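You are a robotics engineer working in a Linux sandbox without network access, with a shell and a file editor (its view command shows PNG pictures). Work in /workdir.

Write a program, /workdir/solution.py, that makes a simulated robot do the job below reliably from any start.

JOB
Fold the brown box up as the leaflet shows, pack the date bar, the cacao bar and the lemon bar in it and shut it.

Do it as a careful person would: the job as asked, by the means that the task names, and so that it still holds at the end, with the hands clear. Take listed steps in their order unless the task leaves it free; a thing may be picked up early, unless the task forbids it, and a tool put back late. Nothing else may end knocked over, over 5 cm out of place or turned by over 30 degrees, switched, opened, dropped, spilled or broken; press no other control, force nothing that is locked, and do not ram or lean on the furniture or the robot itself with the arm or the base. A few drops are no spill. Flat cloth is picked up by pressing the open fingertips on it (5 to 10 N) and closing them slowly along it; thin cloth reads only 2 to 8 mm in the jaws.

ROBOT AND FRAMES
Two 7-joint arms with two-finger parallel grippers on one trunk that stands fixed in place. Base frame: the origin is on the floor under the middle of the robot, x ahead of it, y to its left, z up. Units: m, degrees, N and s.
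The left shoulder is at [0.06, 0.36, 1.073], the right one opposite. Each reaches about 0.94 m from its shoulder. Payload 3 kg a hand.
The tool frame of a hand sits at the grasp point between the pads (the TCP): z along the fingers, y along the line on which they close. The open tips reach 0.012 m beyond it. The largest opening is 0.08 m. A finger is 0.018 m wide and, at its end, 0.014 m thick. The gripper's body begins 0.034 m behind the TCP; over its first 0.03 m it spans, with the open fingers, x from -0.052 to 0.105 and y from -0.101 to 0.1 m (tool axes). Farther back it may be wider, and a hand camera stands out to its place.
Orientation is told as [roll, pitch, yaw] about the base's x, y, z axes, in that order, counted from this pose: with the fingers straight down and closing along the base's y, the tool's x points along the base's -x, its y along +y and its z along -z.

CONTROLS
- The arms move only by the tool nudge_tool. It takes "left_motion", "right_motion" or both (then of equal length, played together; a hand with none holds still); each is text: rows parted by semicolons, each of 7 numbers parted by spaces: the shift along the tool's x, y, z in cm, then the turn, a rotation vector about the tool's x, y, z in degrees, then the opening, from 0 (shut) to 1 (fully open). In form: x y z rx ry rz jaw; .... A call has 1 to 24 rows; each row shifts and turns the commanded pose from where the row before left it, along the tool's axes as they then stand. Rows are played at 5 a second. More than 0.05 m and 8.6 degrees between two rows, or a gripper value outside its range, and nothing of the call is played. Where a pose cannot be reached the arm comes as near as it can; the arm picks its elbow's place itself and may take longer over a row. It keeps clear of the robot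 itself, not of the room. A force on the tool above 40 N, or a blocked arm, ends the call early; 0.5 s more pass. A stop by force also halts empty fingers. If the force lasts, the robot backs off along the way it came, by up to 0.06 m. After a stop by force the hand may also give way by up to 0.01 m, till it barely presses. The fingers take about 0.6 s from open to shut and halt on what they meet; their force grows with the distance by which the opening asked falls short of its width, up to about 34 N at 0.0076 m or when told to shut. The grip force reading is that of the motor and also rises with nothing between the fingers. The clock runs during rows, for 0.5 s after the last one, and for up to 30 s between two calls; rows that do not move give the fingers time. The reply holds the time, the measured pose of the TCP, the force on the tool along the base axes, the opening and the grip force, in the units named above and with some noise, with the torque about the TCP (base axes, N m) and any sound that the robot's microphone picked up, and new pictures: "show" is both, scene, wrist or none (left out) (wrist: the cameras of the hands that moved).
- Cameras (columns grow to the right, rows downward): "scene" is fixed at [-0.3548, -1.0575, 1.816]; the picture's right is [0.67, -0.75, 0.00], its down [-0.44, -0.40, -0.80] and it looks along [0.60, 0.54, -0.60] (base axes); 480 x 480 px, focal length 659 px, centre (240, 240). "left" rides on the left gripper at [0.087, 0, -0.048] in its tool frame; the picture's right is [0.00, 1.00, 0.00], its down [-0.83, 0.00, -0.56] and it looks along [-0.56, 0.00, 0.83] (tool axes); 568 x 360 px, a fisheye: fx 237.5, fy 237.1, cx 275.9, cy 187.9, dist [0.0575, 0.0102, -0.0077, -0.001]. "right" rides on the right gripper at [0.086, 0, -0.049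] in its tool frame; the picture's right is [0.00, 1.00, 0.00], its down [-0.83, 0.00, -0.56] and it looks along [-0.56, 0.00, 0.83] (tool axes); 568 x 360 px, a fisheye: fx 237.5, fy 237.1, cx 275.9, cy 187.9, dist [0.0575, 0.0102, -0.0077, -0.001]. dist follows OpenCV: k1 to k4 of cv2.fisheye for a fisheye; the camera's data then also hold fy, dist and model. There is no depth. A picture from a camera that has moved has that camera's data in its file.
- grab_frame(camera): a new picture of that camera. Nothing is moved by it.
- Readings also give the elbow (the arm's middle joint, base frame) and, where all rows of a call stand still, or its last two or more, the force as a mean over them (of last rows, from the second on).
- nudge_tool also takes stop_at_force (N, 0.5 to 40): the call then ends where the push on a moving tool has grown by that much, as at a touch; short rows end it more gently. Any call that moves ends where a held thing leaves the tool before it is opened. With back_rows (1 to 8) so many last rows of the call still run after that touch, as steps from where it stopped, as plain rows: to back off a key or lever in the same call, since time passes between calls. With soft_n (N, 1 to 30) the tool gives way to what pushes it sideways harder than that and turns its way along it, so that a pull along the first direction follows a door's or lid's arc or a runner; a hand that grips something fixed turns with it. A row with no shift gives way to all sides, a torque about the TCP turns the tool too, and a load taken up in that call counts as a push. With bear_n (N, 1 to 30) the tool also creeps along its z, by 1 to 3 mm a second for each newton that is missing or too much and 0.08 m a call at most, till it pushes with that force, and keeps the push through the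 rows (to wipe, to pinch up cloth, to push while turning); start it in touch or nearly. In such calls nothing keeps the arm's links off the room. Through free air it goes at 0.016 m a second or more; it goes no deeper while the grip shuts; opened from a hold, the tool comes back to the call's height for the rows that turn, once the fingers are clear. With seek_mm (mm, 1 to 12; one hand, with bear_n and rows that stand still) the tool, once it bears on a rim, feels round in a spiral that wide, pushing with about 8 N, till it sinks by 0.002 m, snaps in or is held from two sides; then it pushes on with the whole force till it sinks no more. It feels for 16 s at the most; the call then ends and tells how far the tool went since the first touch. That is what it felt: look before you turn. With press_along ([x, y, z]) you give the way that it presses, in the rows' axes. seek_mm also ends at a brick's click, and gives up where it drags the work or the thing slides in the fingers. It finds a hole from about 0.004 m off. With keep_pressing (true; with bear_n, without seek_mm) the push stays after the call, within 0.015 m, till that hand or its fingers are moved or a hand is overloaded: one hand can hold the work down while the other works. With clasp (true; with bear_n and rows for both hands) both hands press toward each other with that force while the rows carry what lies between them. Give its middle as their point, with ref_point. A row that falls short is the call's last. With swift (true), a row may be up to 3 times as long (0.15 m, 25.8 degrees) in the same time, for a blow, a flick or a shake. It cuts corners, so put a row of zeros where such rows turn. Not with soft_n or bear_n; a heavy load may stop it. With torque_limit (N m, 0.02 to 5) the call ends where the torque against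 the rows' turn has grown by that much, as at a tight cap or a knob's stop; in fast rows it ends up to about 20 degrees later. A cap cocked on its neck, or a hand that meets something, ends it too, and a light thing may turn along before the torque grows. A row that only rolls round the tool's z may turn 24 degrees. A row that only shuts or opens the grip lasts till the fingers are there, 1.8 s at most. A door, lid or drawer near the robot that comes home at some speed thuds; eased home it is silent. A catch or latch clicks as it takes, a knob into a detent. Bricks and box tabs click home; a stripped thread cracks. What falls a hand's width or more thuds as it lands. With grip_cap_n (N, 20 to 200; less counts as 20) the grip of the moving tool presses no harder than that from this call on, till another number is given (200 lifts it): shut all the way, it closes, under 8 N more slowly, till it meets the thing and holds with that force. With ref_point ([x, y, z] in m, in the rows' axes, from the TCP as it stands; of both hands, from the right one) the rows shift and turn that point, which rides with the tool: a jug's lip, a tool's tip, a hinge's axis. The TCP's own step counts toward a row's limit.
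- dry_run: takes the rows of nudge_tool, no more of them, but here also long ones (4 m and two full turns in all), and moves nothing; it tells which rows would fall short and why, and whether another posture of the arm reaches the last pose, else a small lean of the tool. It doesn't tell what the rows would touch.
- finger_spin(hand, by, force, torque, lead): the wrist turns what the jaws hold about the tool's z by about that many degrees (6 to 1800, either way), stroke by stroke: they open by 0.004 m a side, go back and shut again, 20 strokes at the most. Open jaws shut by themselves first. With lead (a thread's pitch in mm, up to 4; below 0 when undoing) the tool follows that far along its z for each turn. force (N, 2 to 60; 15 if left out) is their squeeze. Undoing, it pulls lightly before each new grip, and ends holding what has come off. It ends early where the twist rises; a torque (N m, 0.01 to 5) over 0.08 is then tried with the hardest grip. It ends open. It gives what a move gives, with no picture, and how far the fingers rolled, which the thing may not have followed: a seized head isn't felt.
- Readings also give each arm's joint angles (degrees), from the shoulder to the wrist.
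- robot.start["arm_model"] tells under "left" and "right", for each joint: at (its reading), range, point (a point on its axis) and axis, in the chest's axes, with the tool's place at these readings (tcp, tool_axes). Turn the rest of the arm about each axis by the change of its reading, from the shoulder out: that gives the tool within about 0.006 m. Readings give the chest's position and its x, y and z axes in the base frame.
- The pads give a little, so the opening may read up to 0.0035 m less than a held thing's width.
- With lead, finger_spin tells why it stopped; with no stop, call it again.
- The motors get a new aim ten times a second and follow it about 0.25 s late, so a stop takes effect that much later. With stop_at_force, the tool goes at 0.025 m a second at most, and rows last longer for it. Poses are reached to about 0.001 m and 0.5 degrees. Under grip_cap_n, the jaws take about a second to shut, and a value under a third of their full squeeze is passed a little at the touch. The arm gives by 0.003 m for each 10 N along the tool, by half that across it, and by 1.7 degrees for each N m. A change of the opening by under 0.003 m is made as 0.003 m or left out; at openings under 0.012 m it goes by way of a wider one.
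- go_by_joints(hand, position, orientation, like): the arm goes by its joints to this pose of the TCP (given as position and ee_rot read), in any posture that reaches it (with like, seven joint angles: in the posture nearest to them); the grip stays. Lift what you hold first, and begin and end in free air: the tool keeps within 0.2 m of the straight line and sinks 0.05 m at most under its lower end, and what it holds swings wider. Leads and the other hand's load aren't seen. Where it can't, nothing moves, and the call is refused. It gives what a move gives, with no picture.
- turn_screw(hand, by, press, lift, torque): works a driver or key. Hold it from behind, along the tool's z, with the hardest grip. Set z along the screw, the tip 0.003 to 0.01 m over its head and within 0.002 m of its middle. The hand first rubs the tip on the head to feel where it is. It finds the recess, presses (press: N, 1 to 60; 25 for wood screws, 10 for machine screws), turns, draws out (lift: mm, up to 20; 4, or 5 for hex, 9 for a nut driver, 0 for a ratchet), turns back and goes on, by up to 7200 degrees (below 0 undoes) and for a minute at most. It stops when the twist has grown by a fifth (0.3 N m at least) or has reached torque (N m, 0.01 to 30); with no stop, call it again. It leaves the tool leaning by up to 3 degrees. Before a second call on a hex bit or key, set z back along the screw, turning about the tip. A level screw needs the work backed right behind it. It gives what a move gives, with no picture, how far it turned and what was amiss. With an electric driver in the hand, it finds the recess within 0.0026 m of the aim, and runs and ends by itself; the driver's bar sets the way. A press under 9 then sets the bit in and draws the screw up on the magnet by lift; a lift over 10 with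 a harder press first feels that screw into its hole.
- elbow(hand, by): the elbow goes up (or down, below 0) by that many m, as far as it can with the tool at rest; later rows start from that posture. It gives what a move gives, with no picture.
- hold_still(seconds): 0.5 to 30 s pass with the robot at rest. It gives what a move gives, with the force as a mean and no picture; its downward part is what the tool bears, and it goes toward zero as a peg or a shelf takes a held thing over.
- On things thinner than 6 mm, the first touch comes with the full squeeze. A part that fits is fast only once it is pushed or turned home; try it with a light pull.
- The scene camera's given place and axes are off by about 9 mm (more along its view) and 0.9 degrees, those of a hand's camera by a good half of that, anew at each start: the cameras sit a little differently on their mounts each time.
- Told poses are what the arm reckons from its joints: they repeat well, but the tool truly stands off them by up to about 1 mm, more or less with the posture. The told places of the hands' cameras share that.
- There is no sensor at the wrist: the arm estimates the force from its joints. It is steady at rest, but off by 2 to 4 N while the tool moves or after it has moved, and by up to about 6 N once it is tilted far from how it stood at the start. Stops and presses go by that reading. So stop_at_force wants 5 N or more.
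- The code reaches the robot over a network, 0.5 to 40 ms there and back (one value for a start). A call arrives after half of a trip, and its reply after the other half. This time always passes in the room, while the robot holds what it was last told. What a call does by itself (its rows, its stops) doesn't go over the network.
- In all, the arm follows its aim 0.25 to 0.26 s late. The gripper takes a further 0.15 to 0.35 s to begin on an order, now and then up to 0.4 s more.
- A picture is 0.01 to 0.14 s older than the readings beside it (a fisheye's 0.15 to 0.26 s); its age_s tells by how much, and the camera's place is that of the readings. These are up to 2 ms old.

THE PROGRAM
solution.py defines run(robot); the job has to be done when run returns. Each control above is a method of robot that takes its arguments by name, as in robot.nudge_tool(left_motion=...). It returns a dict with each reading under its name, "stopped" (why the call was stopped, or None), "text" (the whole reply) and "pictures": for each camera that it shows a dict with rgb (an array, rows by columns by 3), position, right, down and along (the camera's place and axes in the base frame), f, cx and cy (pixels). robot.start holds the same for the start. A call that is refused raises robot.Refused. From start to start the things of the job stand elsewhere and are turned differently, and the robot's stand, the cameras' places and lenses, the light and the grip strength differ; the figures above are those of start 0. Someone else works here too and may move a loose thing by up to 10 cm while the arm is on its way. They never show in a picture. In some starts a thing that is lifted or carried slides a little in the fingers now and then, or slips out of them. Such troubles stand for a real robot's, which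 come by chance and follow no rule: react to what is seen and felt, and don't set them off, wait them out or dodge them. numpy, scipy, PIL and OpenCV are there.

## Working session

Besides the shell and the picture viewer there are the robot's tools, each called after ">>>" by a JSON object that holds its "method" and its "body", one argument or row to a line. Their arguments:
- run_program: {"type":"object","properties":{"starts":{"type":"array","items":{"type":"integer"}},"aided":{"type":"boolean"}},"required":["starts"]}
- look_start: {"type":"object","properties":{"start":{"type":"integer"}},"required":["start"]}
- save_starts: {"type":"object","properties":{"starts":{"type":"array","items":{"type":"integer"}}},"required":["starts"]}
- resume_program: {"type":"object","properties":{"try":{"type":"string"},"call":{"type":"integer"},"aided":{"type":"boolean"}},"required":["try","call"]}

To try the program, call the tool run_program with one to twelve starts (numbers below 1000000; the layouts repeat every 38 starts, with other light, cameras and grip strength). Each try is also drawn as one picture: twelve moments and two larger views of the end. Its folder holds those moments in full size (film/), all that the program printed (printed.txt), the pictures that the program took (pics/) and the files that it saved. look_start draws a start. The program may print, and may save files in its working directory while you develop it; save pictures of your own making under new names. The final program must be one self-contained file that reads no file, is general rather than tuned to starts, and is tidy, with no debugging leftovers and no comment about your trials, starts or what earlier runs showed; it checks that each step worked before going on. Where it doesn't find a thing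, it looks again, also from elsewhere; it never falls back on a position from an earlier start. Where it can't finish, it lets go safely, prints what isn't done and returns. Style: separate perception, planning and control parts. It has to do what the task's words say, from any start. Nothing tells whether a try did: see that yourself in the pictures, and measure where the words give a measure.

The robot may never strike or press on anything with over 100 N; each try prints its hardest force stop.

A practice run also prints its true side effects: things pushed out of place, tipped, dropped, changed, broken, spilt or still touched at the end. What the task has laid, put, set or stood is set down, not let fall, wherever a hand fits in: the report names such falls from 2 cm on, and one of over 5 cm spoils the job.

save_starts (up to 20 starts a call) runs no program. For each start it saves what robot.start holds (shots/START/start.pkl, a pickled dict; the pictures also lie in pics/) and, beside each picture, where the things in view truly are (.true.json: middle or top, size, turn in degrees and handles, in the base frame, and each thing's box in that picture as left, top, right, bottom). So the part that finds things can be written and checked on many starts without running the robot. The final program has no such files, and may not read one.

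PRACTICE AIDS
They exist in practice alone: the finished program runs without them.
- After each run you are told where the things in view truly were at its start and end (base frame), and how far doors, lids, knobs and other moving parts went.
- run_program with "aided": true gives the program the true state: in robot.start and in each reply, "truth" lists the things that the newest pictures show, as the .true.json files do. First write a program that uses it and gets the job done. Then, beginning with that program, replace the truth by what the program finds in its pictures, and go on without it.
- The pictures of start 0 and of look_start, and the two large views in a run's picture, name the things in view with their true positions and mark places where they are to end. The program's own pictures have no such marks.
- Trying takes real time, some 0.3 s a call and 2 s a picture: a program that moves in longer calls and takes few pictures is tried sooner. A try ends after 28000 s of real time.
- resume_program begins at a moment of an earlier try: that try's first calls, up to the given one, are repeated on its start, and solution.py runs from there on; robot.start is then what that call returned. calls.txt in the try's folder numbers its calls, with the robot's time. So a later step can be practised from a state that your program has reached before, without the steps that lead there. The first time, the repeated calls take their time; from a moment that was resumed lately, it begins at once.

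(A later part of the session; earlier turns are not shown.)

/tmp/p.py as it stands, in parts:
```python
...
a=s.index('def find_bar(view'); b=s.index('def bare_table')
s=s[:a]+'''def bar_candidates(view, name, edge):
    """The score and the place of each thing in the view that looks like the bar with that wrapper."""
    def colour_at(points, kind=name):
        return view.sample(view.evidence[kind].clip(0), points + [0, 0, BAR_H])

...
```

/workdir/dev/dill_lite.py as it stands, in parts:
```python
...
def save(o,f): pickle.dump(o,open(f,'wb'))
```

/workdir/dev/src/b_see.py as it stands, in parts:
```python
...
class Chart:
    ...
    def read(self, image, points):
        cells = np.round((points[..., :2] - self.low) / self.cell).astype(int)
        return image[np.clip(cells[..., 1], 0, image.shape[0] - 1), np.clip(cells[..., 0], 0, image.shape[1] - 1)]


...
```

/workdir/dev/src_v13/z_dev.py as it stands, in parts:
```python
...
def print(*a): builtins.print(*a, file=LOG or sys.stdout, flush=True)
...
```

View /workdir/dev/v/a.png

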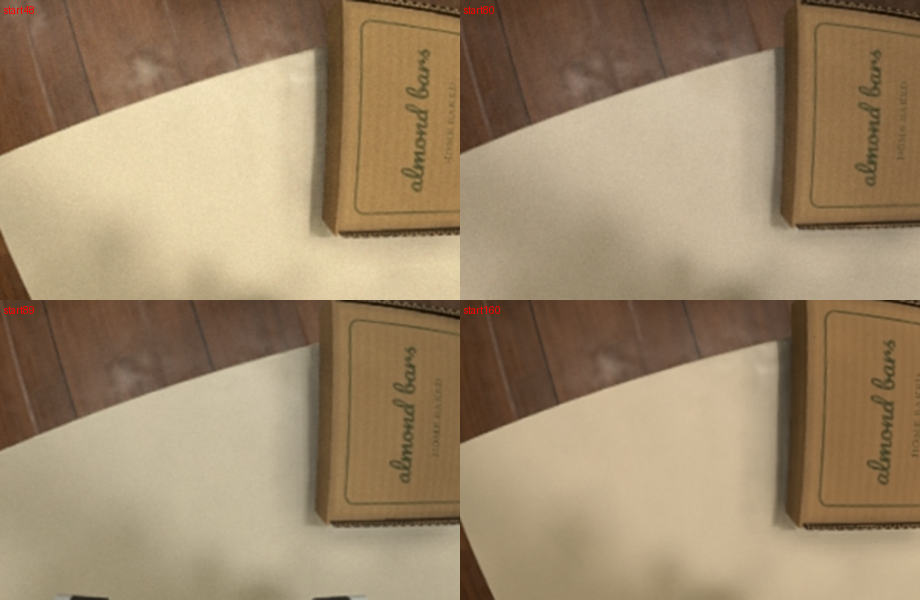

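>>> {"method": "run_program", "body": {
  "starts": [164,165,166,167,168,169,170,171,172,173,174,175],
  "aided": false
}}

```text
start 164: the program ran to its end; ended at 751 s after 398 calls; force stops 0; side effects: none; picture: runs/066_start164/film.png
truly, at the start (base frame, m): brown box middle [0.712, -0.254, 0.741], turned 165.0 degrees; date bar middle [0.612, 0.065, 0.749], turned -126.0 degrees; brown box inside top [0.712, -0.255, 0.743], turned 165.0 degrees; cacao bar middle [0.824, 0.116, 0.749], turned 7.0 degrees; lemon bar middle [0.785, 0.004, 0.749], turned 67.0 degrees; pothos cutting middle [0.669, 0.235, 0.824], turned -20.0 degrees; brown box right back ear middle [0.589, -0.316, 0.741], turned to 0.0 degrees (shut 90.0, open 0.0); brown box right side middle [0.613, -0.227, 0.741], turned to 0.0 degrees (shut 90.0, open 0.0); pothos cutting middle [0.723, 0.235, 0.824], turned 20.0 degrees; brown box right lid wing middle [0.574, -0.407, 0.741], turned to 0.0 degrees (shut 90.0, open 0.0); brown box back wall middle [0.688, -0.344, 0.741], turned to -0.0 degrees (shut 90.0, open 0.0); brown box right front ear middle [0.638, -0.135, 0.741], turned to -0.0 degrees (shut 90.0, open 0.0); glass tube middle [0.669, 0.325, 0.813], turned -90.0 degrees; pothos cutting middle [0.777, 0.235, 0.824], turned -5.0 degrees; brown box lid middle [0.665, -0.429, 0.741], turned to 0.0 degrees (shut 90.0, open 0.0); cutting holder middle [0.75, 0.235, 0.777], turned -90.0 degrees
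truly, at the end (base frame, m): brown box middle [0.606, -0.147, 0.741], turned 163.0 degrees; date bar middle [0.557, -0.129, 0.752], turned 158.0 degrees; brown box inside top [0.605, -0.149, 0.743], turned 163.0 degrees; cacao bar middle [0.656, -0.161, 0.752], turned -15.0 degrees; lemon bar middle [0.607, -0.145, 0.752], turned -17.0 degrees; pothos cutting middle [0.669, 0.235, 0.824], turned -20.0 degrees; pothos cutting middle [0.723, 0.235, 0.824], turned 20.0 degrees; glass tube middle [0.669, 0.325, 0.813], turned -90.0 degrees; glass tube middle [0.723, 0.325, 0.813], turned -90.0 degrees; cutting holder middle [0.75, 0.235, 0.777], turned -90.0 degrees; pothos cutting middle [0.777, 0.235, 0.824], turned -5.0 degrees; brown box wall top middle [0.626, -0.081, 0.785], turned to 87.5 degrees (shut 90.0, open 0.0); brown box front wall middle [0.627, -0.078, 0.763], turned to 89.3 degrees (shut 90.0, open 0.0); glass tube middle [0.777, 0.325, 0.813], turned -90.0 degrees; brown box inner wall middle [0.625, -0.085, 0.764], turned to 91.6 degrees (shut 90.0, open 0.0); tube holder middle [0.75, 0.325, 0.755], turned -90.0 degrees
truly, parts that move: brown box right back ear turns from 90 (shut) to 0 (open) degrees: 0 at the start, -1.4 to 172 on the way, 90 at the end; brown box right side turns from 90 (shut) to 0 (open) degrees: 0 at the start, 0 to 135.3 on the way, 89.6 at the end; brown box right lid wing turns from 90 (shut) to 0 (open) degrees: 0 at the start, 0 to 172 on the way, 88.6 at the end; brown box back wall turns from 90 (shut) to 0 (open) degrees: -0 at the start, -1 to 90.6 on the way, 87.9 at the end; brown box right front ear turns from 90 (shut) to 0 (open) degrees: -0 at the start, -1.4 to 172 on the way, 89.5 at the end; brown box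 lid turns from 90 (shut) to 0 (open) degrees: 0 at the start, -1.6 to 94.8 on the way, 94.8 at the end; brown box front wall turns from 90 (shut) to 0 (open) degrees: -0 at the start, -0 to 93 on the way, 89.3 at the end; brown box left side turns from 90 (shut) to 0 (open) degrees: 0 at the start, 0 to 136.9 on the way, 89.6 at the end

start 165: the program ran to its end; ended at 760 s after 397 calls; force stops 0; side effects: none; picture: runs/066_start165/film.png
truly, at the start (base frame, m): brown box middle [0.722, -0.226, 0.741], turned 167.0 degrees; date bar middle [0.597, -0.035, 0.749], turned 76.0 degrees; brown box inside top [0.722, -0.228, 0.743], turned 167.0 degrees; cacao bar middle [0.87, 0.085, 0.749], turned -105.0 degrees; lemon bar middle [0.717, 0.002, 0.749], turned -170.0 degrees; pothos cutting middle [0.669, 0.185, 0.824], turned -20.0 degrees; pothos cutting middle [0.723, 0.185, 0.824], turned 20.0 degrees; glass tube middle [0.669, 0.275, 0.813], turned -90.0 degrees; pothos cutting middle [0.777, 0.185, 0.824], turned -5.0 degrees; glass tube middle [0.723, 0.275, 0.813], turned -90.0 degrees; cutting holder middle [0.75, 0.185, 0.777], turned -90.0 degrees; brown box right back ear middle [0.601, -0.292, 0.741], turned to 0.0 degrees (shut 90.0, open 0.0); brown box right lid wing middle [0.589, -0.383, 0.741], turned to 0.0 degrees (shut 90.0, open 0.0); glass tube middle [0.777, 0.275, 0.813], turned -90.0 degrees; pothos cutting middle [0.831, 0.185, 0.824], turned 10.0 degrees; brown box right side middle [0.622, -0.202, 0.741], turned to 0.0 degrees (shut 90.0, open 0.0)
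truly, at the end (base frame, m): brown box middle [0.605, -0.179, 0.741], turned 163.0 degrees; date bar middle [0.558, -0.161, 0.752], turned -20.0 degrees; brown box inside top [0.604, -0.18, 0.743], turned 163.0 degrees; cacao bar middle [0.608, -0.177, 0.752], turned 163.0 degrees; lemon bar middle [0.657, -0.192, 0.752], turned 163.0 degrees; pothos cutting middle [0.669, 0.185, 0.824], turned -20.0 degrees; glass tube middle [0.669, 0.275, 0.813], turned -90.0 degrees; pothos cutting middle [0.723, 0.185, 0.824], turned 20.0 degrees; glass tube middle [0.723, 0.275, 0.813], turned -90.0 degrees; cutting holder middle [0.75, 0.185, 0.777], turned -90.0 degrees; pothos cutting middle [0.777, 0.185, 0.824], turned -5.0 degrees; glass tube middle [0.777, 0.275, 0.813], turned -90.0 degrees; tube holder middle [0.75, 0.275, 0.755], turned -90.0 degrees; pothos cutting middle [0.831, 0.185, 0.824], turned 10.0 degrees; brown box back wall middle [0.583, -0.248, 0.763], turned to 87.8 degrees (shut 90.0, open 0.0); brown box wall top middle [0.625, -0.113, 0.785], turned to 87.1 degrees (shut 90.0, open 0.0)
truly, parts that move: brown box right back ear turns from 90 (shut) to 0 (open) degrees: 0 at the start, -2.4 to 172 on the way, 89.5 at the end; brown box right lid wing turns from 90 (shut) to 0 (open) degrees: 0 at the start, 0 to 172 on the way, 87.7 at the end; brown box right side turns from 90 (shut) to 0 (open) degrees: 0 at the start, 0 to 135.8 on the way, 89.8 at the end; brown box back wall turns from 90 (shut) to 0 (open) degrees: -0 at the start, -1.2 to 90.7 on the way, 87.8 at the end; brown box front wall turns from 90 (shut) to 0 (open) degrees: -0 at the start, -0 to 92.3 on the way, 89.3 at the end; brown box right front ear turns from 90 (shut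) to 0 (open) degrees: -0 at the start, -2.4 to 172 on the way, 89.5 at the end; brown box left side turns from 90 (shut) to 0 (open) degrees: 0 at the start, 0 to 135.9 on the way, 89.6 at the end; brown box wall top turns from 90 (shut) to 0 (open) degrees: -0 at the start, -0 to 97.8 on the way, 87.1 at the end

start 166: the program ran to its end; ended at 776 s after 406 calls; force stops 0; side effects: none; picture: runs/066_start166/film.png
truly, at the start (base frame, m): brown box middle [0.652, -0.187, 0.741], turned -167.0 degrees; date bar middle [0.594, 0.078, 0.749], turned -149.0 degrees; brown box inside top [0.653, -0.188, 0.743], turned -167.0 degrees; cacao bar middle [0.709, 0.186, 0.749], turned 173.0 degrees; lemon bar middle [0.779, 0.078, 0.749], turned 0.0 degrees; pothos cutting middle [0.669, 0.285, 0.824], turned -20.0 degrees; brown box back wall middle [0.674, -0.277, 0.741], turned to -0.0 degrees (shut 90.0, open 0.0); brown box right back ear middle [0.573, -0.3, 0.741], turned to 0.0 degrees (shut 90.0, open 0.0); brown box right side middle [0.552, -0.21, 0.741], turned to 0.0 degrees (shut 90.0, open 0.0); pothos cutting middle [0.723, 0.285, 0.824], turned 20.0 degrees; brown box left back ear middle [0.774, -0.253, 0.741], turned to 0.0 degrees (shut 90.0, open 0.0); brown box left side middle [0.753, -0.163, 0.741], turned to 0.0 degrees (shut 90.0, open 0.0); brown box lid middle [0.694, -0.363, 0.741], turned to 0.0 degrees (shut 90.0, open 0.0); glass tube middle [0.669, 0.375, 0.813], turned -90.0 degrees; brown box front wall middle [0.631, -0.096, 0.741], turned to -0.0 degrees (shut 90.0, open 0.0); brown box right lid wing middle [0.603, -0.387, 0.741], turned to 0.0 degrees (shut 90.0, open 0.0)
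truly, at the end (base frame, m): brown box middle [0.606, -0.144, 0.741], turned 163.0 degrees; brown box inside top [0.605, -0.146, 0.743], turned 163.0 degrees; cacao bar middle [0.657, -0.161, 0.752], turned 162.0 degrees; lemon bar middle [0.607, -0.144, 0.752], turned -17.0 degrees; pothos cutting middle [0.669, 0.285, 0.824], turned -20.0 degrees; pothos cutting middle [0.723, 0.285, 0.824], turned 20.0 degrees; glass tube middle [0.669, 0.375, 0.813], turned -90.0 degrees; cutting holder middle [0.75, 0.285, 0.777], turned -90.0 degrees; pothos cutting middle [0.777, 0.285, 0.824], turned -5.0 degrees; glass tube middle [0.723, 0.375, 0.813], turned -90.0 degrees; brown box wall top middle [0.626, -0.079, 0.785], turned to 88.5 degrees (shut 90.0, open 0.0); brown box front wall middle [0.627, -0.075, 0.763], turned to 89.3 degrees (shut 90.0, open 0.0); brown box inner wall middle [0.625, -0.082, 0.763], turned to 90.5 degrees (shut 90.0, open 0.0); brown box right side middle [0.528, -0.12, 0.763], turned to 89.6 degrees (shut 90.0, open 0.0); glass tube middle [0.777, 0.375, 0.813], turned -90.0 degrees; pothos cutting middle [0.831, 0.285, 0.824], turned 10.0 degrees
truly, parts that move: brown box back wall turns from 90 (shut) to 0 (open) degrees: -0 at the start, -1.2 to 90.6 on the way, 87.8 at the end; brown box right back ear turns from 90 (shut) to 0 (open) degrees: 0 at the start, -0.2 to 172 on the way, 91.2 at the end; brown box right side turns from 90 (shut) to 0 (open) degrees: 0 at the start, 0 to 134 on the way, 89.6 at the end; brown box left back ear turns from 90 (shut) to 0 (open) degrees: 0 at the start, -3.5 to 172 on the way, 89.9 at the end; brown box left side turns from 90 (shut) to 0 (open) degrees: 0 at the start, 0 to 136.7 on the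 way, 89.5 at the end; brown box lid turns from 90 (shut) to 0 (open) degrees: 0 at the start, -0.8 to 94.5 on the way, 94.5 at the end; brown box front wall turns from 90 (shut) to 0 (open) degrees: -0 at the start, -0 to 92.8 on the way, 89.3 at the end; brown box right lid wing turns from 90 (shut) to 0 (open) degrees: 0 at the start, 0 to 172 on the way, 88.4 at the end

start 167: the program ran to its end; ended at 755 s after 398 calls; force stops 0; side effects: none; picture: runs/066_start167/film.png
truly, at the start (base frame, m): brown box middle [0.717, -0.181, 0.741], turned -179.0 degrees; date bar middle [0.681, 0.1, 0.749], turned -169.0 degrees; brown box inside top [0.717, -0.182, 0.743], turned -179.0 degrees; cacao bar middle [0.723, 0.197, 0.749], turned 85.0 degrees; lemon bar middle [0.856, 0.143, 0.749], turned 23.0 degrees; pothos cutting middle [0.669, 0.285, 0.824], turned -20.0 degrees; brown box right back ear middle [0.616, -0.275, 0.741], turned to 0.0 degrees (shut 90.0, open 0.0); pothos cutting middle [0.723, 0.285, 0.824], turned 20.0 degrees; brown box right lid wing middle [0.628, -0.367, 0.741], turned to 0.0 degrees (shut 90.0, open 0.0); brown box back wall middle [0.719, -0.274, 0.741], turned to -0.0 degrees (shut 90.0, open 0.0); brown box right side middle [0.614, -0.183, 0.741], turned to 0.0 degrees (shut 90.0, open 0.0); brown box lid middle [0.721, -0.362, 0.741], turned to 0.0 degrees (shut 90.0, open 0.0); glass tube middle [0.669, 0.375, 0.813], turned -90.0 degrees; pothos cutting middle [0.777, 0.285, 0.824], turned -5.0 degrees; glass tube middle [0.723, 0.375, 0.813], turned -90.0 degrees; brown box right front ear middle [0.612, -0.087, 0.741], turned to -0.0 degrees (shut 90.0, open 0.0)
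truly, at the end (base frame, m): brown box middle [0.607, -0.142, 0.741], turned 163.0 degrees; date bar middle [0.557, -0.127, 0.752], turned 162.0 degrees; brown box inside top [0.606, -0.143, 0.743], turned 163.0 degrees; cacao bar middle [0.656, -0.159, 0.752], turned -18.0 degrees; lemon bar middle [0.606, -0.143, 0.752], turned -17.0 degrees; pothos cutting middle [0.669, 0.285, 0.824], turned -20.0 degrees; pothos cutting middle [0.723, 0.285, 0.824], turned 20.0 degrees; glass tube middle [0.669, 0.375, 0.813], turned -90.0 degrees; cutting holder middle [0.75, 0.285, 0.777], turned -90.0 degrees; pothos cutting middle [0.777, 0.285, 0.824], turned -5.0 degrees; glass tube middle [0.723, 0.375, 0.813], turned -90.0 degrees; brown box wall top middle [0.627, -0.076, 0.785], turned to 86.9 degrees (shut 90.0, open 0.0); brown box front wall middle [0.628, -0.073, 0.763], turned to 89.3 degrees (shut 90.0, open 0.0); brown box inner wall middle [0.625, -0.08, 0.764], turned to 92.1 degrees (shut 90.0, open 0.0); brown box right side middle [0.529, -0.118, 0.763], turned to 89.9 degrees (shut 90.0, open 0.0); brown box right lid wing middle [0.531, -0.124, 0.765], turned to 88.2 degrees (shut 90.0, open 0.0)
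truly, parts that move: brown box right back ear turns from 90 (shut) to 0 (open) degrees: 0 at the start, -0.1 to 172 on the way, 89.4 at the end; brown box right lid wing turns from 90 (shut) to 0 (open) degrees: 0 at the start, 0 to 172 on the way, 88.2 at the end; brown box back wall turns from 90 (shut) to 0 (open) degrees: -0 at the start, -1.4 to 90.6 on the way, 87.2 at the end; brown box right side turns from 90 (shut) to 0 (open) degrees: 0 at the start, 0 to 133.9 on the way, 89.9 at the end; brown box lid turns from 90 (shut) to 0 (open) degrees: 0 at the start, -1.8 to 95.1 on the way, 95.1 at the end; brown box right front ear turns from 90 (shut) to 0 (open) degrees: -0 at the start, -0.1 to 172 on the way, 89.5 at the end; brown box front wall turns from 90 (shut) to 0 (open) degrees: -0 at the start, -0.1 to 92.8 on the way, 89.3 at the end; brown box wall top turns from 90 (shut) to 0 (open) degrees: -0 at the start, -0 to 97.5 on the way, 86.9 at the end

start 168: the program ran to its end; ended at 754 s after 398 calls; force stops 0; side effects: none; picture: runs/066_start168/film.png
truly, at the start (base frame, m): brown box middle [0.64, -0.278, 0.741], turned 172.0 degrees; date bar middle [0.623, 0.004, 0.749], turned 21.0 degrees; brown box inside top [0.64, -0.279, 0.743], turned 172.0 degrees; cacao bar middle [0.686, 0.106, 0.749], turned -66.0 degrees; lemon bar middle [0.834, 0.048, 0.749], turned 36.0 degrees; pothos cutting middle [0.669, 0.185, 0.824], turned -20.0 degrees; pothos cutting middle [0.723, 0.185, 0.824], turned 20.0 degrees; brown box right side middle [0.538, -0.264, 0.741], turned to 0.0 degrees (shut 90.0, open 0.0); pothos cutting middle [0.777, 0.185, 0.824], turned -5.0 degrees; brown box right back ear middle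 [0.526, -0.356, 0.741], turned to 0.0 degrees (shut 90.0, open 0.0); glass tube middle [0.669, 0.275, 0.813], turned -90.0 degrees; brown box back wall middle [0.627, -0.37, 0.741], turned to -0.0 degrees (shut 90.0, open 0.0); brown box right front ear middle [0.551, -0.169, 0.741], turned to -0.0 degrees (shut 90.0, open 0.0); brown box front wall middle [0.653, -0.185, 0.741], turned to -0.0 degrees (shut 90.0, open 0.0); glass tube middle [0.723, 0.275, 0.813], turned -90.0 degrees; brown box wall top middle [0.656, -0.161, 0.741], turned to -0.0 degrees (shut 90.0, open 0.0)
truly, at the end (base frame, m): brown box middle [0.606, -0.165, 0.741], turned 163.0 degrees; date bar middle [0.556, -0.148, 0.752], turned -19.0 degrees; brown box inside top [0.605, -0.166, 0.743], turned 163.0 degrees; cacao bar middle [0.656, -0.178, 0.752], turned 162.0 degrees; lemon bar middle [0.606, -0.164, 0.752], turned -18.0 degrees; pothos cutting middle [0.723, 0.185, 0.824], turned 20.0 degrees; cutting holder middle [0.75, 0.185, 0.777], turned -90.0 degrees; pothos cutting middle [0.777, 0.185, 0.824], turned -5.0 degrees; glass tube middle [0.777, 0.275, 0.813], turned -90.0 degrees; tube holder middle [0.75, 0.275, 0.755], turned -90.0 degrees; brown box wall top middle [0.626, -0.099, 0.785], turned to 89.0 degrees (shut 90.0, open 0.0); pothos cutting middle [0.831, 0.185, 0.824], turned 10.0 degrees; brown box front wall middle [0.627, -0.096, 0.763], turned to 89.3 degrees (shut 90.0, open 0.0); brown box inner wall middle [0.625, -0.103, 0.763], turned to 90.1 degrees (shut 90.0, open 0.0); brown box lid flap middle [0.623, -0.107, 0.761], turned to 84.5 degrees (shut 90.0, open 0.0); brown box back wall middle [0.585, -0.234, 0.763], turned to 87.6 degrees (shut 90.0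, open 0.0)
truly, parts that move: brown box right side turns from 90 (shut) to 0 (open) degrees: 0 at the start, 0 to 135.5 on the way, 89.7 at the end; brown box right back ear turns from 90 (shut) to 0 (open) degrees: 0 at the start, -2 to 172 on the way, 90.1 at the end; brown box back wall turns from 90 (shut) to 0 (open) degrees: -0 at the start, -1.1 to 90.6 on the way, 87.6 at the end; brown box right front ear turns from 90 (shut) to 0 (open) degrees: -0 at the start, -2 to 172 on the way, 89.5 at the end; brown box front wall turns from 90 (shut) to 0 (open) degrees: -0 at the start, -0 to 92.5 on the way, 89.3 at the end; brown box wall top turns from 90 (shut) to 0 (open) degrees: -0 at the start, -0 to 97 on the way, 89 at the end; brown box left side turns from 90 (shut) to 0 (open) degrees: 0 at the start, 0 to 137.3 on the way, 89.6 at the end; brown box left back ear turns from 90 (shut) to 0 (open) degrees: 0 at the start, -4.9 to 172 on the way, 90.6 at the end

start 169: the program ran to its end; ended at 729 s after 391 calls; force stops 0; side effects: none; picture: runs/066_start169/film.png
truly, at the start (base frame, m): brown box middle [0.695, -0.2, 0.741], turned 170.0 degrees; date bar middle [0.569, 0.045, 0.749], turned -173.0 degrees; brown box inside top [0.695, -0.202, 0.743], turned 170.0 degrees; cacao bar middle [0.766, 0.127, 0.749], turned 132.0 degrees; lemon bar middle [0.661, 0.141, 0.749], turned -167.0 degrees; pothos cutting middle [0.669, 0.285, 0.824], turned -20.0 degrees; brown box right lid wing middle [0.573, -0.366, 0.741], turned to 0.0 degrees (shut 90.0, open 0.0); pothos cutting middle [0.723, 0.285, 0.824], turned 20.0 degrees; brown box right back ear middle [0.578, -0.274, 0.741], turned to 0.0 degrees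 (shut 90.0, open 0.0); brown box lid middle [0.665, -0.379, 0.741], turned to 0.0 degrees (shut 90.0, open 0.0); brown box back wall middle [0.68, -0.292, 0.741], turned to -0.0 degrees (shut 90.0, open 0.0); pothos cutting middle [0.777, 0.285, 0.824], turned -5.0 degrees; brown box lid flap middle [0.651, -0.461, 0.741], turned to 0.0 degrees (shut 90.0, open 0.0); brown box right side middle [0.593, -0.183, 0.741], turned to 0.0 degrees (shut 90.0, open 0.0); glass tube middle [0.669, 0.375, 0.813], turned -90.0 degrees; cutting holder middle [0.75, 0.285, 0.777], turned -90.0 degrees
truly, at the end (base frame, m): brown box middle [0.605, -0.145, 0.741], turned 163.0 degrees; brown box inside top [0.604, -0.146, 0.743], turned 163.0 degrees; cacao bar middle [0.655, -0.162, 0.752], turned 163.0 degrees; lemon bar middle [0.604, -0.147, 0.752], turned 164.0 degrees; pothos cutting middle [0.669, 0.285, 0.824], turned -20.0 degrees; pothos cutting middle [0.723, 0.285, 0.824], turned 20.0 degrees; glass tube middle [0.669, 0.375, 0.813], turned -90.0 degrees; cutting holder middle [0.75, 0.285, 0.777], turned -90.0 degrees; pothos cutting middle [0.777, 0.285, 0.824], turned -5.0 degrees; glass tube middle [0.723, 0.375, 0.813], turned -90.0 degrees; brown box wall top middle [0.624, -0.079, 0.785], turned to 88.3 degrees (shut 90.0, open 0.0); brown box front wall middle [0.625, -0.076, 0.763], turned to 89.3 degrees (shut 90.0, open 0.0); brown box inner wall middle [0.623, -0.083, 0.764], turned to 90.8 degrees (shut 90.0, open 0.0); brown box lid flap middle [0.622, -0.087, 0.761], turned to 84.7 degrees (shut 90.0, open 0.0); brown box right side middle [0.526, -0.121, 0.763], turned to 89.6 degrees (shut 90.0, open 0.0); brown box right lid wing middle [0.529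, -0.127, 0.765], turned to 88.3 degrees (shut 90.0, open 0.0)
truly, parts that move: brown box right lid wing turns from 90 (shut) to 0 (open) degrees: 0 at the start, 0 to 172 on the way, 88.3 at the end; brown box right back ear turns from 90 (shut) to 0 (open) degrees: 0 at the start, -3.2 to 172 on the way, 89.6 at the end; brown box lid turns from 90 (shut) to 0 (open) degrees: 0 at the start, -1.6 to 95 on the way, 95 at the end; brown box back wall turns from 90 (shut) to 0 (open) degrees: -0 at the start, -1 to 90.7 on the way, 87.8 at the end; brown box lid flap turns from 90 (shut) to 0 (open) degrees: 0 at the start, 0 to 124.6 on the way, 84.7 at the end; brown box right side turns from 90 (shut) to 0 (open) degrees: 0 at the start, 0 to 136.5 on the way, 89.6 at the end; brown box front wall turns from 90 (shut) to 0 (open) degrees: -0 at the start, -0 to 92.7 on the way, 89.3 at the end; brown box left side turns from 90 (shut) to 0 (open) degrees: 0 at the start, 0 to 136.9 on the way, 89.6 at the end

start 170: the program ran to its end; ended at 796 s after 430 calls; force stops 0; side effects: none; picture: runs/066_start170/film.png
truly, at the start (base frame, m): brown box middle [0.71, -0.234, 0.741], turned -179.0 degrees; date bar middle [0.574, 0.028, 0.749], turned -10.0 degrees; brown box inside top [0.71, -0.236, 0.743], turned -179.0 degrees; cacao bar middle [0.681, 0.022, 0.749], turned -45.0 degrees; lemon bar middle [0.831, 0.007, 0.749], turned -70.0 degrees; pothos cutting middle [0.669, 0.185, 0.824], turned -20.0 degrees; pothos cutting middle [0.723, 0.185, 0.824], turned 20.0 degrees; pothos cutting middle [0.777, 0.185, 0.824], turned -5.0 degrees; glass tube middle [0.669, 0.275, 0.813], turned -90.0 degrees; glass tube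 middle [0.723, 0.275, 0.813], turned -90.0 degrees; pothos cutting middle [0.831, 0.185, 0.824], turned 10.0 degrees; cutting holder middle [0.75, 0.185, 0.777], turned -90.0 degrees; glass tube middle [0.777, 0.275, 0.813], turned -90.0 degrees; brown box right side middle [0.607, -0.236, 0.741], turned to 0.0 degrees (shut 90.0, open 0.0); brown box right back ear middle [0.61, -0.329, 0.741], turned to 0.0 degrees (shut 90.0, open 0.0); glass tube middle [0.831, 0.275, 0.813], turned -90.0 degrees
truly, at the end (base frame, m): brown box middle [0.606, -0.146, 0.741], turned 163.0 degrees; date bar middle [0.559, -0.128, 0.752], turned -18.0 degrees; brown box inside top [0.605, -0.148, 0.743], turned 163.0 degrees; cacao bar middle [0.657, -0.16, 0.752], turned -17.0 degrees; lemon bar middle [0.608, -0.146, 0.752], turned -17.0 degrees; pothos cutting middle [0.669, 0.185, 0.824], turned -20.0 degrees; glass tube middle [0.669, 0.275, 0.813], turned -90.0 degrees; pothos cutting middle [0.723, 0.185, 0.824], turned 20.0 degrees; glass tube middle [0.723, 0.275, 0.813], turned -90.0 degrees; cutting holder middle [0.75, 0.185, 0.777], turned -90.0 degrees; pothos cutting middle [0.777, 0.185, 0.824], turned -5.0 degrees; glass tube middle [0.777, 0.275, 0.813], turned -90.0 degrees; tube holder middle [0.75, 0.275, 0.755], turned -90.0 degrees; brown box wall top middle [0.626, -0.08, 0.785], turned to 89.0 degrees (shut 90.0, open 0.0); brown box front wall middle [0.627, -0.077, 0.763], turned to 89.3 degrees (shut 90.0, open 0.0); brown box inner wall middle [0.625, -0.084, 0.763], turned to 90.0 degrees (shut 90.0, open 0.0)
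truly, parts that move: brown box right side turns from 90 (shut) to 0 (open) degrees: 0 at the start, 0 to 135.4 on the way, 89.7 at the end; brown box right back ear turns from 90 (shut) to 0 (open) degrees: 0 at the start, -1.7 to 172.1 on the way, 91 at the end; brown box back wall turns from 90 (shut) to 0 (open) degrees: -0 at the start, -1 to 90.7 on the way, 87.3 at the end; brown box front wall turns from 90 (shut) to 0 (open) degrees: -0 at the start, -0.1 to 92.5 on the way, 89.3 at the end; brown box right front ear turns from 90 (shut) to 0 (open) degrees: -0 at the start, -1.7 to 172 on the way, 89.5 at the end; brown box left side turns from 90 (shut) to 0 (open) degrees: 0 at the start, 0 to 136.8 on the way, 89.5 at the end; brown box wall top turns from 90 (shut) to 0 (open) degrees: -0 at the start, -0 to 98 on the way, 89 at the end; brown box lid turns from 90 (shut) to 0 (open) degrees: 0 at the start, -0.4 to 93 on the way, 93 at the end

start 171: the program ran to its end; ended at 775 s after 416 calls; force stops 0; side effects: none; picture: runs/066_start171/film.png
truly, at the start (base frame, m): brown box middle [0.642, -0.173, 0.741], turned -177.0 degrees; date bar middle [0.815, 0.136, 0.749], turned -36.0 degrees; brown box inside top [0.642, -0.175, 0.743], turned -177.0 degrees; cacao bar middle [0.638, 0.212, 0.749], turned 73.0 degrees; lemon bar middle [0.629, 0.1, 0.749], turned -161.0 degrees; pothos cutting middle [0.669, 0.285, 0.824], turned -20.0 degrees; brown box right side middle [0.539, -0.179, 0.741], turned to 0.0 degrees (shut 90.0, open 0.0); brown box right back ear middle [0.544, -0.271, 0.741], turned to 0.0 degrees (shut 90.0, open 0.0); brown box right front ear middle [0.534, -0.084, 0.741], turned to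 -0.0 degrees (shut 90.0, open 0.0); pothos cutting middle [0.723, 0.285, 0.824], turned 20.0 degrees; brown box back wall middle [0.647, -0.266, 0.741], turned to -0.0 degrees (shut 90.0, open 0.0); glass tube middle [0.669, 0.375, 0.813], turned -90.0 degrees; brown box front wall middle [0.636, -0.08, 0.741], turned to -0.0 degrees (shut 90.0, open 0.0); brown box wall top middle [0.635, -0.055, 0.741], turned to -0.0 degrees (shut 90.0, open 0.0); brown box right lid wing middle [0.559, -0.362, 0.741], turned to 0.0 degrees (shut 90.0, open 0.0); brown box inner wall middle [0.634, -0.031, 0.741], turned to 0.0 degrees (shut 90.0, open 0.0)
truly, at the end (base frame, m): brown box middle [0.605, -0.144, 0.741], turned 163.0 degrees; date bar middle [0.554, -0.128, 0.752], turned -18.0 degrees; brown box inside top [0.605, -0.145, 0.743], turned 163.0 degrees; cacao bar middle [0.655, -0.161, 0.752], turned -17.0 degrees; lemon bar middle [0.604, -0.146, 0.752], turned 162.0 degrees; pothos cutting middle [0.669, 0.285, 0.824], turned -20.0 degrees; pothos cutting middle [0.723, 0.285, 0.824], turned 20.0 degrees; glass tube middle [0.669, 0.375, 0.813], turned -90.0 degrees; cutting holder middle [0.75, 0.285, 0.777], turned -90.0 degrees; pothos cutting middle [0.777, 0.285, 0.824], turned -5.0 degrees; glass tube middle [0.723, 0.375, 0.813], turned -90.0 degrees; brown box wall top middle [0.625, -0.078, 0.785], turned to 88.1 degrees (shut 90.0, open 0.0); brown box front wall middle [0.626, -0.075, 0.763], turned to 89.3 degrees (shut 90.0, open 0.0); brown box inner wall middle [0.624, -0.082, 0.764], turned to 91.0 degrees (shut 90.0, open 0.0); brown box right side middle [0.527, -0.12, 0.763], turned to 89.7 degrees (shut 90.0, open 0.0); glass tube middle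 [0.777, 0.375, 0.813], turned -90.0 degrees
truly, parts that move: brown box right side turns from 90 (shut) to 0 (open) degrees: 0 at the start, 0 to 133 on the way, 89.7 at the end; brown box right back ear turns from 90 (shut) to 0 (open) degrees: 0 at the start, -0.1 to 172 on the way, 89.4 at the end; brown box right front ear turns from 90 (shut) to 0 (open) degrees: -0 at the start, -0.1 to 172 on the way, 89.5 at the end; brown box back wall turns from 90 (shut) to 0 (open) degrees: -0 at the start, -1.5 to 90.6 on the way, 87.2 at the end; brown box front wall turns from 90 (shut) to 0 (open) degrees: -0 at the start, -0 to 92.5 on the way, 89.3 at the end; brown box wall top turns from 90 (shut) to 0 (open) degrees: -0 at the start, -0 to 97.6 on the way, 88.1 at the end; brown box right lid wing turns from 90 (shut) to 0 (open) degrees: 0 at the start, 0 to 172 on the way, 87.8 at the end; brown box inner wall turns from 90 (shut) to 0 (open) degrees: 0 at the start, 0 to 106.3 on the way, 91 at the end

start 172: the program ran to its end; ended at 764 s after 400 calls; force stops 0; side effects: none; picture: runs/066_start172/film.png
truly, at the start (base frame, m): brown box middle [0.658, -0.118, 0.741], turned -161.0 degrees; date bar middle [0.629, 0.23, 0.749], turned -144.0 degrees; brown box inside top [0.659, -0.12, 0.743], turned -161.0 degrees; cacao bar middle [0.687, 0.131, 0.749], turned -97.0 degrees; lemon bar middle [0.786, 0.245, 0.749], turned 118.0 degrees; brown box right back ear middle [0.591, -0.24, 0.741], turned to 0.0 degrees (shut 90.0, open 0.0); brown box right side middle [0.561, -0.152, 0.741], turned to 0.0 degrees (shut 90.0, open 0.0); brown box right lid wing middle [0.63, -0.323, 0.741], turned to 0.0 degrees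 (shut 90.0, open 0.0); brown box back wall middle [0.689, -0.206, 0.741], turned to -0.0 degrees (shut 90.0, open 0.0); pothos cutting middle [0.669, 0.335, 0.824], turned -20.0 degrees; brown box lid middle [0.717, -0.29, 0.741], turned to 0.0 degrees (shut 90.0, open 0.0); brown box right front ear middle [0.529, -0.062, 0.741], turned to -0.0 degrees (shut 90.0, open 0.0); pothos cutting middle [0.723, 0.335, 0.824], turned 20.0 degrees; brown box front wall middle [0.627, -0.03, 0.741], turned to -0.0 degrees (shut 90.0, open 0.0); glass tube middle [0.669, 0.425, 0.813], turned -90.0 degrees; brown box lid flap middle [0.745, -0.368, 0.741], turned to 0.0 degrees (shut 90.0, open 0.0)
truly, at the end (base frame, m): brown box middle [0.606, -0.144, 0.741], turned 163.0 degrees; date bar middle [0.557, -0.129, 0.752], turned 158.0 degrees; brown box inside top [0.606, -0.146, 0.743], turned 163.0 degrees; cacao bar middle [0.662, -0.162, 0.752], turned 162.0 degrees; lemon bar middle [0.61, -0.145, 0.752], turned 162.0 degrees; pothos cutting middle [0.669, 0.335, 0.824], turned -20.0 degrees; pothos cutting middle [0.723, 0.335, 0.824], turned 20.0 degrees; glass tube middle [0.669, 0.425, 0.813], turned -90.0 degrees; brown box wall top middle [0.627, -0.079, 0.785], turned to 87.6 degrees (shut 90.0, open 0.0); brown box front wall middle [0.628, -0.076, 0.763], turned to 89.3 degrees (shut 90.0, open 0.0); cutting holder middle [0.75, 0.335, 0.777], turned -90.0 degrees; pothos cutting middle [0.777, 0.335, 0.824], turned -5.0 degrees; brown box inner wall middle [0.626, -0.082, 0.764], turned to 91.5 degrees (shut 90.0, open 0.0); brown box right side middle [0.528, -0.12, 0.763], turned to 89.4 degrees (shut 90.0, open 0.0); glass tube middle [0.723, 0.425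, 0.813], turned -90.0 degrees; brown box lid middle [0.604, -0.15, 0.782], turned to 94.0 degrees (shut 90.0, open 0.0)
truly, parts that move: brown box right back ear turns from 90 (shut) to 0 (open) degrees: 0 at the start, 0 to 172 on the way, 89.4 at the end; brown box right side turns from 90 (shut) to 0 (open) degrees: 0 at the start, 0 to 129.6 on the way, 89.4 at the end; brown box right lid wing turns from 90 (shut) to 0 (open) degrees: 0 at the start, 0 to 172 on the way, 88.1 at the end; brown box back wall turns from 90 (shut) to 0 (open) degrees: -0 at the start, -1.3 to 90.6 on the way, 88 at the end; brown box lid turns from 90 (shut) to 0 (open) degrees: 0 at the start, -2.6 to 94 on the way, 94 at the end; brown box right front ear turns from 90 (shut) to 0 (open) degrees: -0 at the start, -0 to 172 on the way, 89.5 at the end; brown box front wall turns from 90 (shut) to 0 (open) degrees: -0 at the start, -0 to 92.7 on the way, 89.3 at the end; brown box lid flap turns from 90 (shut) to 0 (open) degrees: 0 at the start, 0 to 122.6 on the way, 85.7 at the end

start 173: the program ran to its end; ended at 770 s after 400 calls; force stops 0; side effects: none; picture: runs/066_start173/film.png
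truly, at the start (base frame, m): brown box middle [0.722, -0.177, 0.741], turned -175.0 degrees; date bar middle [0.592, 0.068, 0.749], turned -173.0 degrees; brown box inside top [0.722, -0.179, 0.743], turned -175.0 degrees; cacao bar middle [0.726, 0.096, 0.749], turned 82.0 degrees; lemon bar middle [0.823, 0.192, 0.749], turned -164.0 degrees; pothos cutting middle [0.669, 0.285, 0.824], turned -20.0 degrees; pothos cutting middle [0.723, 0.285, 0.824], turned 20.0 degrees; glass tube middle [0.669, 0.375, 0.813], turned -90.0 degrees; pothos cutting middle [0.777, 0.285, 0.824], turned -5.0 degrees; glass tube middle [0.723, 0.375, 0.813], turned -90.0 degrees; cutting holder middle [0.75, 0.285, 0.777], turned -90.0 degrees; brown box right back ear middle [0.627, -0.278, 0.741], turned to 0.0 degrees (shut 90.0, open 0.0); brown box right side middle [0.619, -0.185, 0.741], turned to 0.0 degrees (shut 90.0, open 0.0); brown box right lid wing middle [0.644, -0.368, 0.741], turned to 0.0 degrees (shut 90.0, open 0.0); pothos cutting middle [0.831, 0.285, 0.824], turned 10.0 degrees; glass tube middle [0.777, 0.375, 0.813], turned -90.0 degrees
truly, at the end (base frame, m): brown box middle [0.605, -0.142, 0.741], turned 163.0 degrees; date bar middle [0.556, -0.126, 0.752], turned 162.0 degrees; brown box inside top [0.605, -0.144, 0.743], turned 163.0 degrees; cacao bar middle [0.657, -0.157, 0.752], turned -16.0 degrees; lemon bar middle [0.606, -0.142, 0.752], turned 164.0 degrees; pothos cutting middle [0.669, 0.285, 0.824], turned -20.0 degrees; pothos cutting middle [0.723, 0.285, 0.824], turned 20.0 degrees; glass tube middle [0.669, 0.375, 0.813], turned -90.0 degrees; cutting holder middle [0.75, 0.285, 0.777], turned -90.0 degrees; pothos cutting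 middle [0.777, 0.285, 0.824], turned -5.0 degrees; glass tube middle [0.723, 0.375, 0.813], turned -90.0 degrees; brown box wall top middle [0.625, -0.076, 0.785], turned to 87.3 degrees (shut 90.0, open 0.0); brown box front wall middle [0.626, -0.073, 0.763], turned to 89.3 degrees (shut 90.0, open 0.0); brown box inner wall middle [0.624, -0.08, 0.764], turned to 91.7 degrees (shut 90.0, open 0.0); brown box lid flap middle [0.623, -0.084, 0.761], turned to 84.4 degrees (shut 90.0, open 0.0); brown box right side middle [0.527, -0.119, 0.763], turned to 89.7 degrees (shut 90.0, open 0.0)
truly, parts that move: brown box right back ear turns from 90 (shut) to 0 (open) degrees: 0 at the start, -0.9 to 172 on the way, 89.4 at the end; brown box right side turns from 90 (shut) to 0 (open) degrees: 0 at the start, 0 to 134.6 on the way, 89.7 at the end; brown box right lid wing turns from 90 (shut) to 0 (open) degrees: 0 at the start, 0 to 172 on the way, 88 at the end; brown box right front ear turns from 90 (shut) to 0 (open) degrees: -0 at the start, -0.9 to 172 on the way, 89.5 at the end; brown box inner wall turns from 90 (shut) to 0 (open) degrees: 0 at the start, 0 to 108.1 on the way, 91.7 at the end; brown box back wall turns from 90 (shut) to 0 (open) degrees: -0 at the start, -0.9 to 90.7 on the way, 87.4 at the end; brown box front wall turns from 90 (shut) to 0 (open) degrees: -0 at the start, -0.1 to 92.5 on the way, 89.3 at the end; brown box wall top turns from 90 (shut) to 0 (open) degrees: -0 at the start, -0 to 97.1 on the way, 87.3 at the end

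start 174: the program ran to its end; ended at 751 s after 399 calls; force stops 0; side effects: none; picture: runs/066_start174/film.png
truly, at the start (base frame, m): brown box middle [0.695, -0.185, 0.741], turned 173.0 degrees; date bar middle [0.603, 0.156, 0.749], turned 90.0 degrees; brown box inside top [0.695, -0.186, 0.743], turned 173.0 degrees; cacao bar middle [0.783, 0.1, 0.749], turned -157.0 degrees; lemon bar middle [0.595, 0.038, 0.749], turned -15.0 degrees; pothos cutting middle [0.669, 0.285, 0.824], turned -20.0 degrees; pothos cutting middle [0.723, 0.285, 0.824], turned 20.0 degrees; glass tube middle [0.669, 0.375, 0.813], turned -90.0 degrees; glass tube middle [0.723, 0.375, 0.813], turned -90.0 degrees; pothos cutting middle [0.777, 0.285, 0.824], turned -5.0 degrees; cutting holder middle [0.75, 0.285, 0.777], turned -90.0 degrees; glass tube middle [0.777, 0.375, 0.813], turned -90.0 degrees; pothos cutting middle [0.831, 0.285, 0.824], turned 10.0 degrees; tube holder middle [0.75, 0.375, 0.755], turned -90.0 degrees; brown box right back ear middle [0.581, -0.264, 0.741], turned to 0.0 degrees (shut 90.0, open 0.0); glass tube middle [0.831, 0.375, 0.813], turned -90.0 degrees
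truly, at the end (base frame, m): brown box middle [0.606, -0.143, 0.741], turned 163.0 degrees; date bar middle [0.556, -0.129, 0.752], turned -20.0 degrees; brown box inside top [0.605, -0.145, 0.743], turned 163.0 degrees; lemon bar middle [0.606, -0.143, 0.752], turned -17.0 degrees; pothos cutting middle [0.669, 0.285, 0.824], turned -20.0 degrees; pothos cutting middle [0.723, 0.285, 0.824], turned 20.0 degrees; cutting holder middle [0.75, 0.285, 0.777], turned -90.0 degrees; brown box wall top middle [0.626, -0.078, 0.785], turned to 89.3 degrees (shut 90.0, open 0.0); brown box front wall middle [0.627, -0.075, 0.763], turned to 89.3 degrees (shut 90.0, open 0.0); brown box inner wall middle [0.625, -0.081, 0.763], turned to 89.7 degrees (shut 90.0, open 0.0); brown box lid flap middle [0.623, -0.086, 0.765], turned to 85.7 degrees (shut 90.0, open 0.0); brown box right side middle [0.528, -0.119, 0.763], turned to 89.6 degrees (shut 90.0, open 0.0); brown box right lid wing middle [0.53, -0.125, 0.767], turned to 88.5 degrees (shut 90.0, open 0.0); brown box lid middle [0.604, -0.15, 0.783], turned to 93.8 degrees (shut 90.0, open 0.0); brown box back wall middle [0.584, -0.213, 0.763], turned to 87.1 degrees (shut 90.0, open 0.0); brown box left back ear middle [0.64, -0.226, 0.763], turned to 89.3 degrees (shut 90.0, open 0.0)
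truly, parts that move: brown box right back ear turns from 90 (shut) to 0 (open) degrees: 0 at the start, -2.3 to 172 on the way, 89.3 at the end; brown box right front ear turns from 90 (shut) to 0 (open) degrees: -0 at the start, -2.3 to 172 on the way, 89.5 at the end; brown box right side turns from 90 (shut) to 0 (open) degrees: 0 at the start, 0 to 135.6 on the way, 89.6 at the end; brown box right lid wing turns from 90 (shut) to 0 (open) degrees: 0 at the start, 0 to 172 on the way, 88.5 at the end; brown box back wall turns from 90 (shut) to 0 (open) degrees: -0 at the start, -1.2 to 90.6 on the way, 87.1 at the end; brown box front wall turns from 90 (shut) to 0 (open) degrees: -0 at the start, -0 to 93.2 on the way, 89.3 at the end; brown box left side turns from 90 (shut) to 0 (open) degrees: 0 at the start, 0 to 137 on the way, 89.3 at the end; brown box left back ear turns from 90 (shut) to 0 (open) degrees: 0 at the start, -4.5 to 172 on the way, 89.3 at the end

start 175: the program ran to its end; ended at 772 s after 419 calls; force stops 1, the hardest at 40 N; side effects: none; picture: runs/066_start175/film.png
truly, at the start (base frame, m): brown box middle [0.668, -0.127, 0.741], turned -168.0 degrees; date bar middle [0.613, 0.122, 0.749], turned 180.0 degrees; brown box inside top [0.668, -0.128, 0.743], turned -168.0 degrees; cacao bar middle [0.771, 0.177, 0.749], turned 92.0 degrees; lemon bar middle [0.776, 0.044, 0.749], turned 97.0 degrees; pothos cutting middle [0.669, 0.285, 0.824], turned -20.0 degrees; brown box right back ear middle [0.586, -0.238, 0.741], turned to 0.0 degrees (shut 90.0, open 0.0); brown box back wall middle [0.687, -0.218, 0.741], turned to -0.0 degrees (shut 90.0, open 0.0); brown box right side middle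 [0.567, -0.148, 0.741], turned to 0.0 degrees (shut 90.0, open 0.0); brown box right lid wing middle [0.615, -0.326, 0.741], turned to 0.0 degrees (shut 90.0, open 0.0); brown box lid middle [0.705, -0.304, 0.741], turned to 0.0 degrees (shut 90.0, open 0.0); pothos cutting middle [0.723, 0.285, 0.824], turned 20.0 degrees; brown box left back ear middle [0.788, -0.196, 0.741], turned to 0.0 degrees (shut 90.0, open 0.0); brown box left side middle [0.769, -0.105, 0.741], turned to 0.0 degrees (shut 90.0, open 0.0); brown box front wall middle [0.649, -0.035, 0.741], turned to -0.0 degrees (shut 90.0, open 0.0); brown box right front ear middle [0.547, -0.055, 0.741], turned to -0.0 degrees (shut 90.0, open 0.0)
truly, at the end (base frame, m): brown box middle [0.607, -0.142, 0.741], turned 163.0 degrees; brown box inside top [0.606, -0.144, 0.743], turned 163.0 degrees; cacao bar middle [0.656, -0.162, 0.752], turned -22.0 degrees; lemon bar middle [0.607, -0.141, 0.752], turned -17.0 degrees; pothos cutting middle [0.669, 0.285, 0.824], turned -20.0 degrees; pothos cutting middle [0.723, 0.285, 0.824], turned 20.0 degrees; cutting holder middle [0.75, 0.285, 0.777], turned -90.0 degrees; pothos cutting middle [0.777, 0.285, 0.824], turned -5.0 degrees; glass tube middle [0.723, 0.375, 0.813], turned -90.0 degrees; brown box wall top middle [0.627, -0.077, 0.785], turned to 87.9 degrees (shut 90.0, open 0.0); brown box front wall middle [0.628, -0.074, 0.763], turned to 89.3 degrees (shut 90.0, open 0.0); brown box inner wall middle [0.626, -0.081, 0.764], turned to 91.2 degrees (shut 90.0, open 0.0); brown box right side middle [0.528, -0.118, 0.763], turned to 89.5 degrees (shut 90.0, open 0.0); glass tube middle [0.777, 0.375, 0.813], turned -90.0 degrees; pothos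 cutting middle [0.831, 0.285, 0.824], turned 10.0 degrees; tube holder middle [0.75, 0.375, 0.755], turned -90.0 degrees
truly, parts that move: brown box right back ear turns from 90 (shut) to 0 (open) degrees: 0 at the start, -1.7 to 172 on the way, 89.4 at the end; brown box back wall turns from 90 (shut) to 0 (open) degrees: -0 at the start, -1.1 to 90.6 on the way, 88.4 at the end; brown box right side turns from 90 (shut) to 0 (open) degrees: 0 at the start, 0 to 135.1 on the way, 89.5 at the end; brown box right lid wing turns from 90 (shut) to 0 (open) degrees: 0 at the start, 0 to 172 on the way, 88 at the end; brown box lid turns from 90 (shut) to 0 (open) degrees: 0 at the start, -2.3 to 94.4 on the way, 94.4 at the end; brown box left back ear turns from 90 (shut) to 0 (open) degrees: 0 at the start, -2.1 to 172 on the way, 91.2 at the end; brown box left side turns from 90 (shut) to 0 (open) degrees: 0 at the start, 0 to 135.5 on the way, 89.6 at the end; brown box front wall turns from 90 (shut) to 0 (open) degrees: -0 at the start, -0 to 91.9 on the way, 89.3 at the end
```

```bash
cd /workdir; cat > /tmp/ends.py <<'E'
import sys,glob,os
from PIL import Image, ImageDraw
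run=sys.argv[1]; ds=sorted(glob.glob('/workdir/runs/%s_start*'%run),key=lambda d:int(d.split('start')[-1]))
n=3; W,H=250,230
S=Image.new('RGB',(n*2*W,((len(ds)+n-1)//n)*H))
for i,d in enumerate(ds):
    fs=sorted(glob.glob(d+'/pics/*_right.png'),key=lambda f:int(os.path.basename(f).split('_')[0]))
    for k,(f,c) in enumerate(((fs[-2],(230,20,480,250)),(fs[-1],(290,20,540,250)))):
        im=Image.open(f).convert('RGB').crop(c)
        ImageDraw.Draw(im).text((4,4),d.split('_')[-1]+' '+os.path.basename(f),fill=(255,0,0)); S.paste(im,(((i%n)*2+k)*W,(i//n)*H))
    p=d+'/printed.txt'; print(d.split('/')[-1],repr(open(p).read()[:200]) if os.path.exists(p) else None)
S.save('/workdir/dev/v/a.png')
E
python3 /tmp/ends.py 066; grep -n -i "force\|stop" runs/066_start175/calls.txt | grep -vi "stop_at_force" | head; head -5 runs/066_start175/calls.txt | cut -c1-250
```

```text
066_start164 ''
066_start165 ''
066_start166 ''
066_start167 ''
066_start168 ''
066_start169 ''
066_start170 ''
066_start171 ''
066_start172 ''
066_start173 ''
066_start174 ''
066_start175 ''
1 1.6 s nudge_tool
2 2.5 s nudge_tool
3 4.7 s nudge_tool
4 5.6 s nudge_tool
5 5.6 s grab_frame
```

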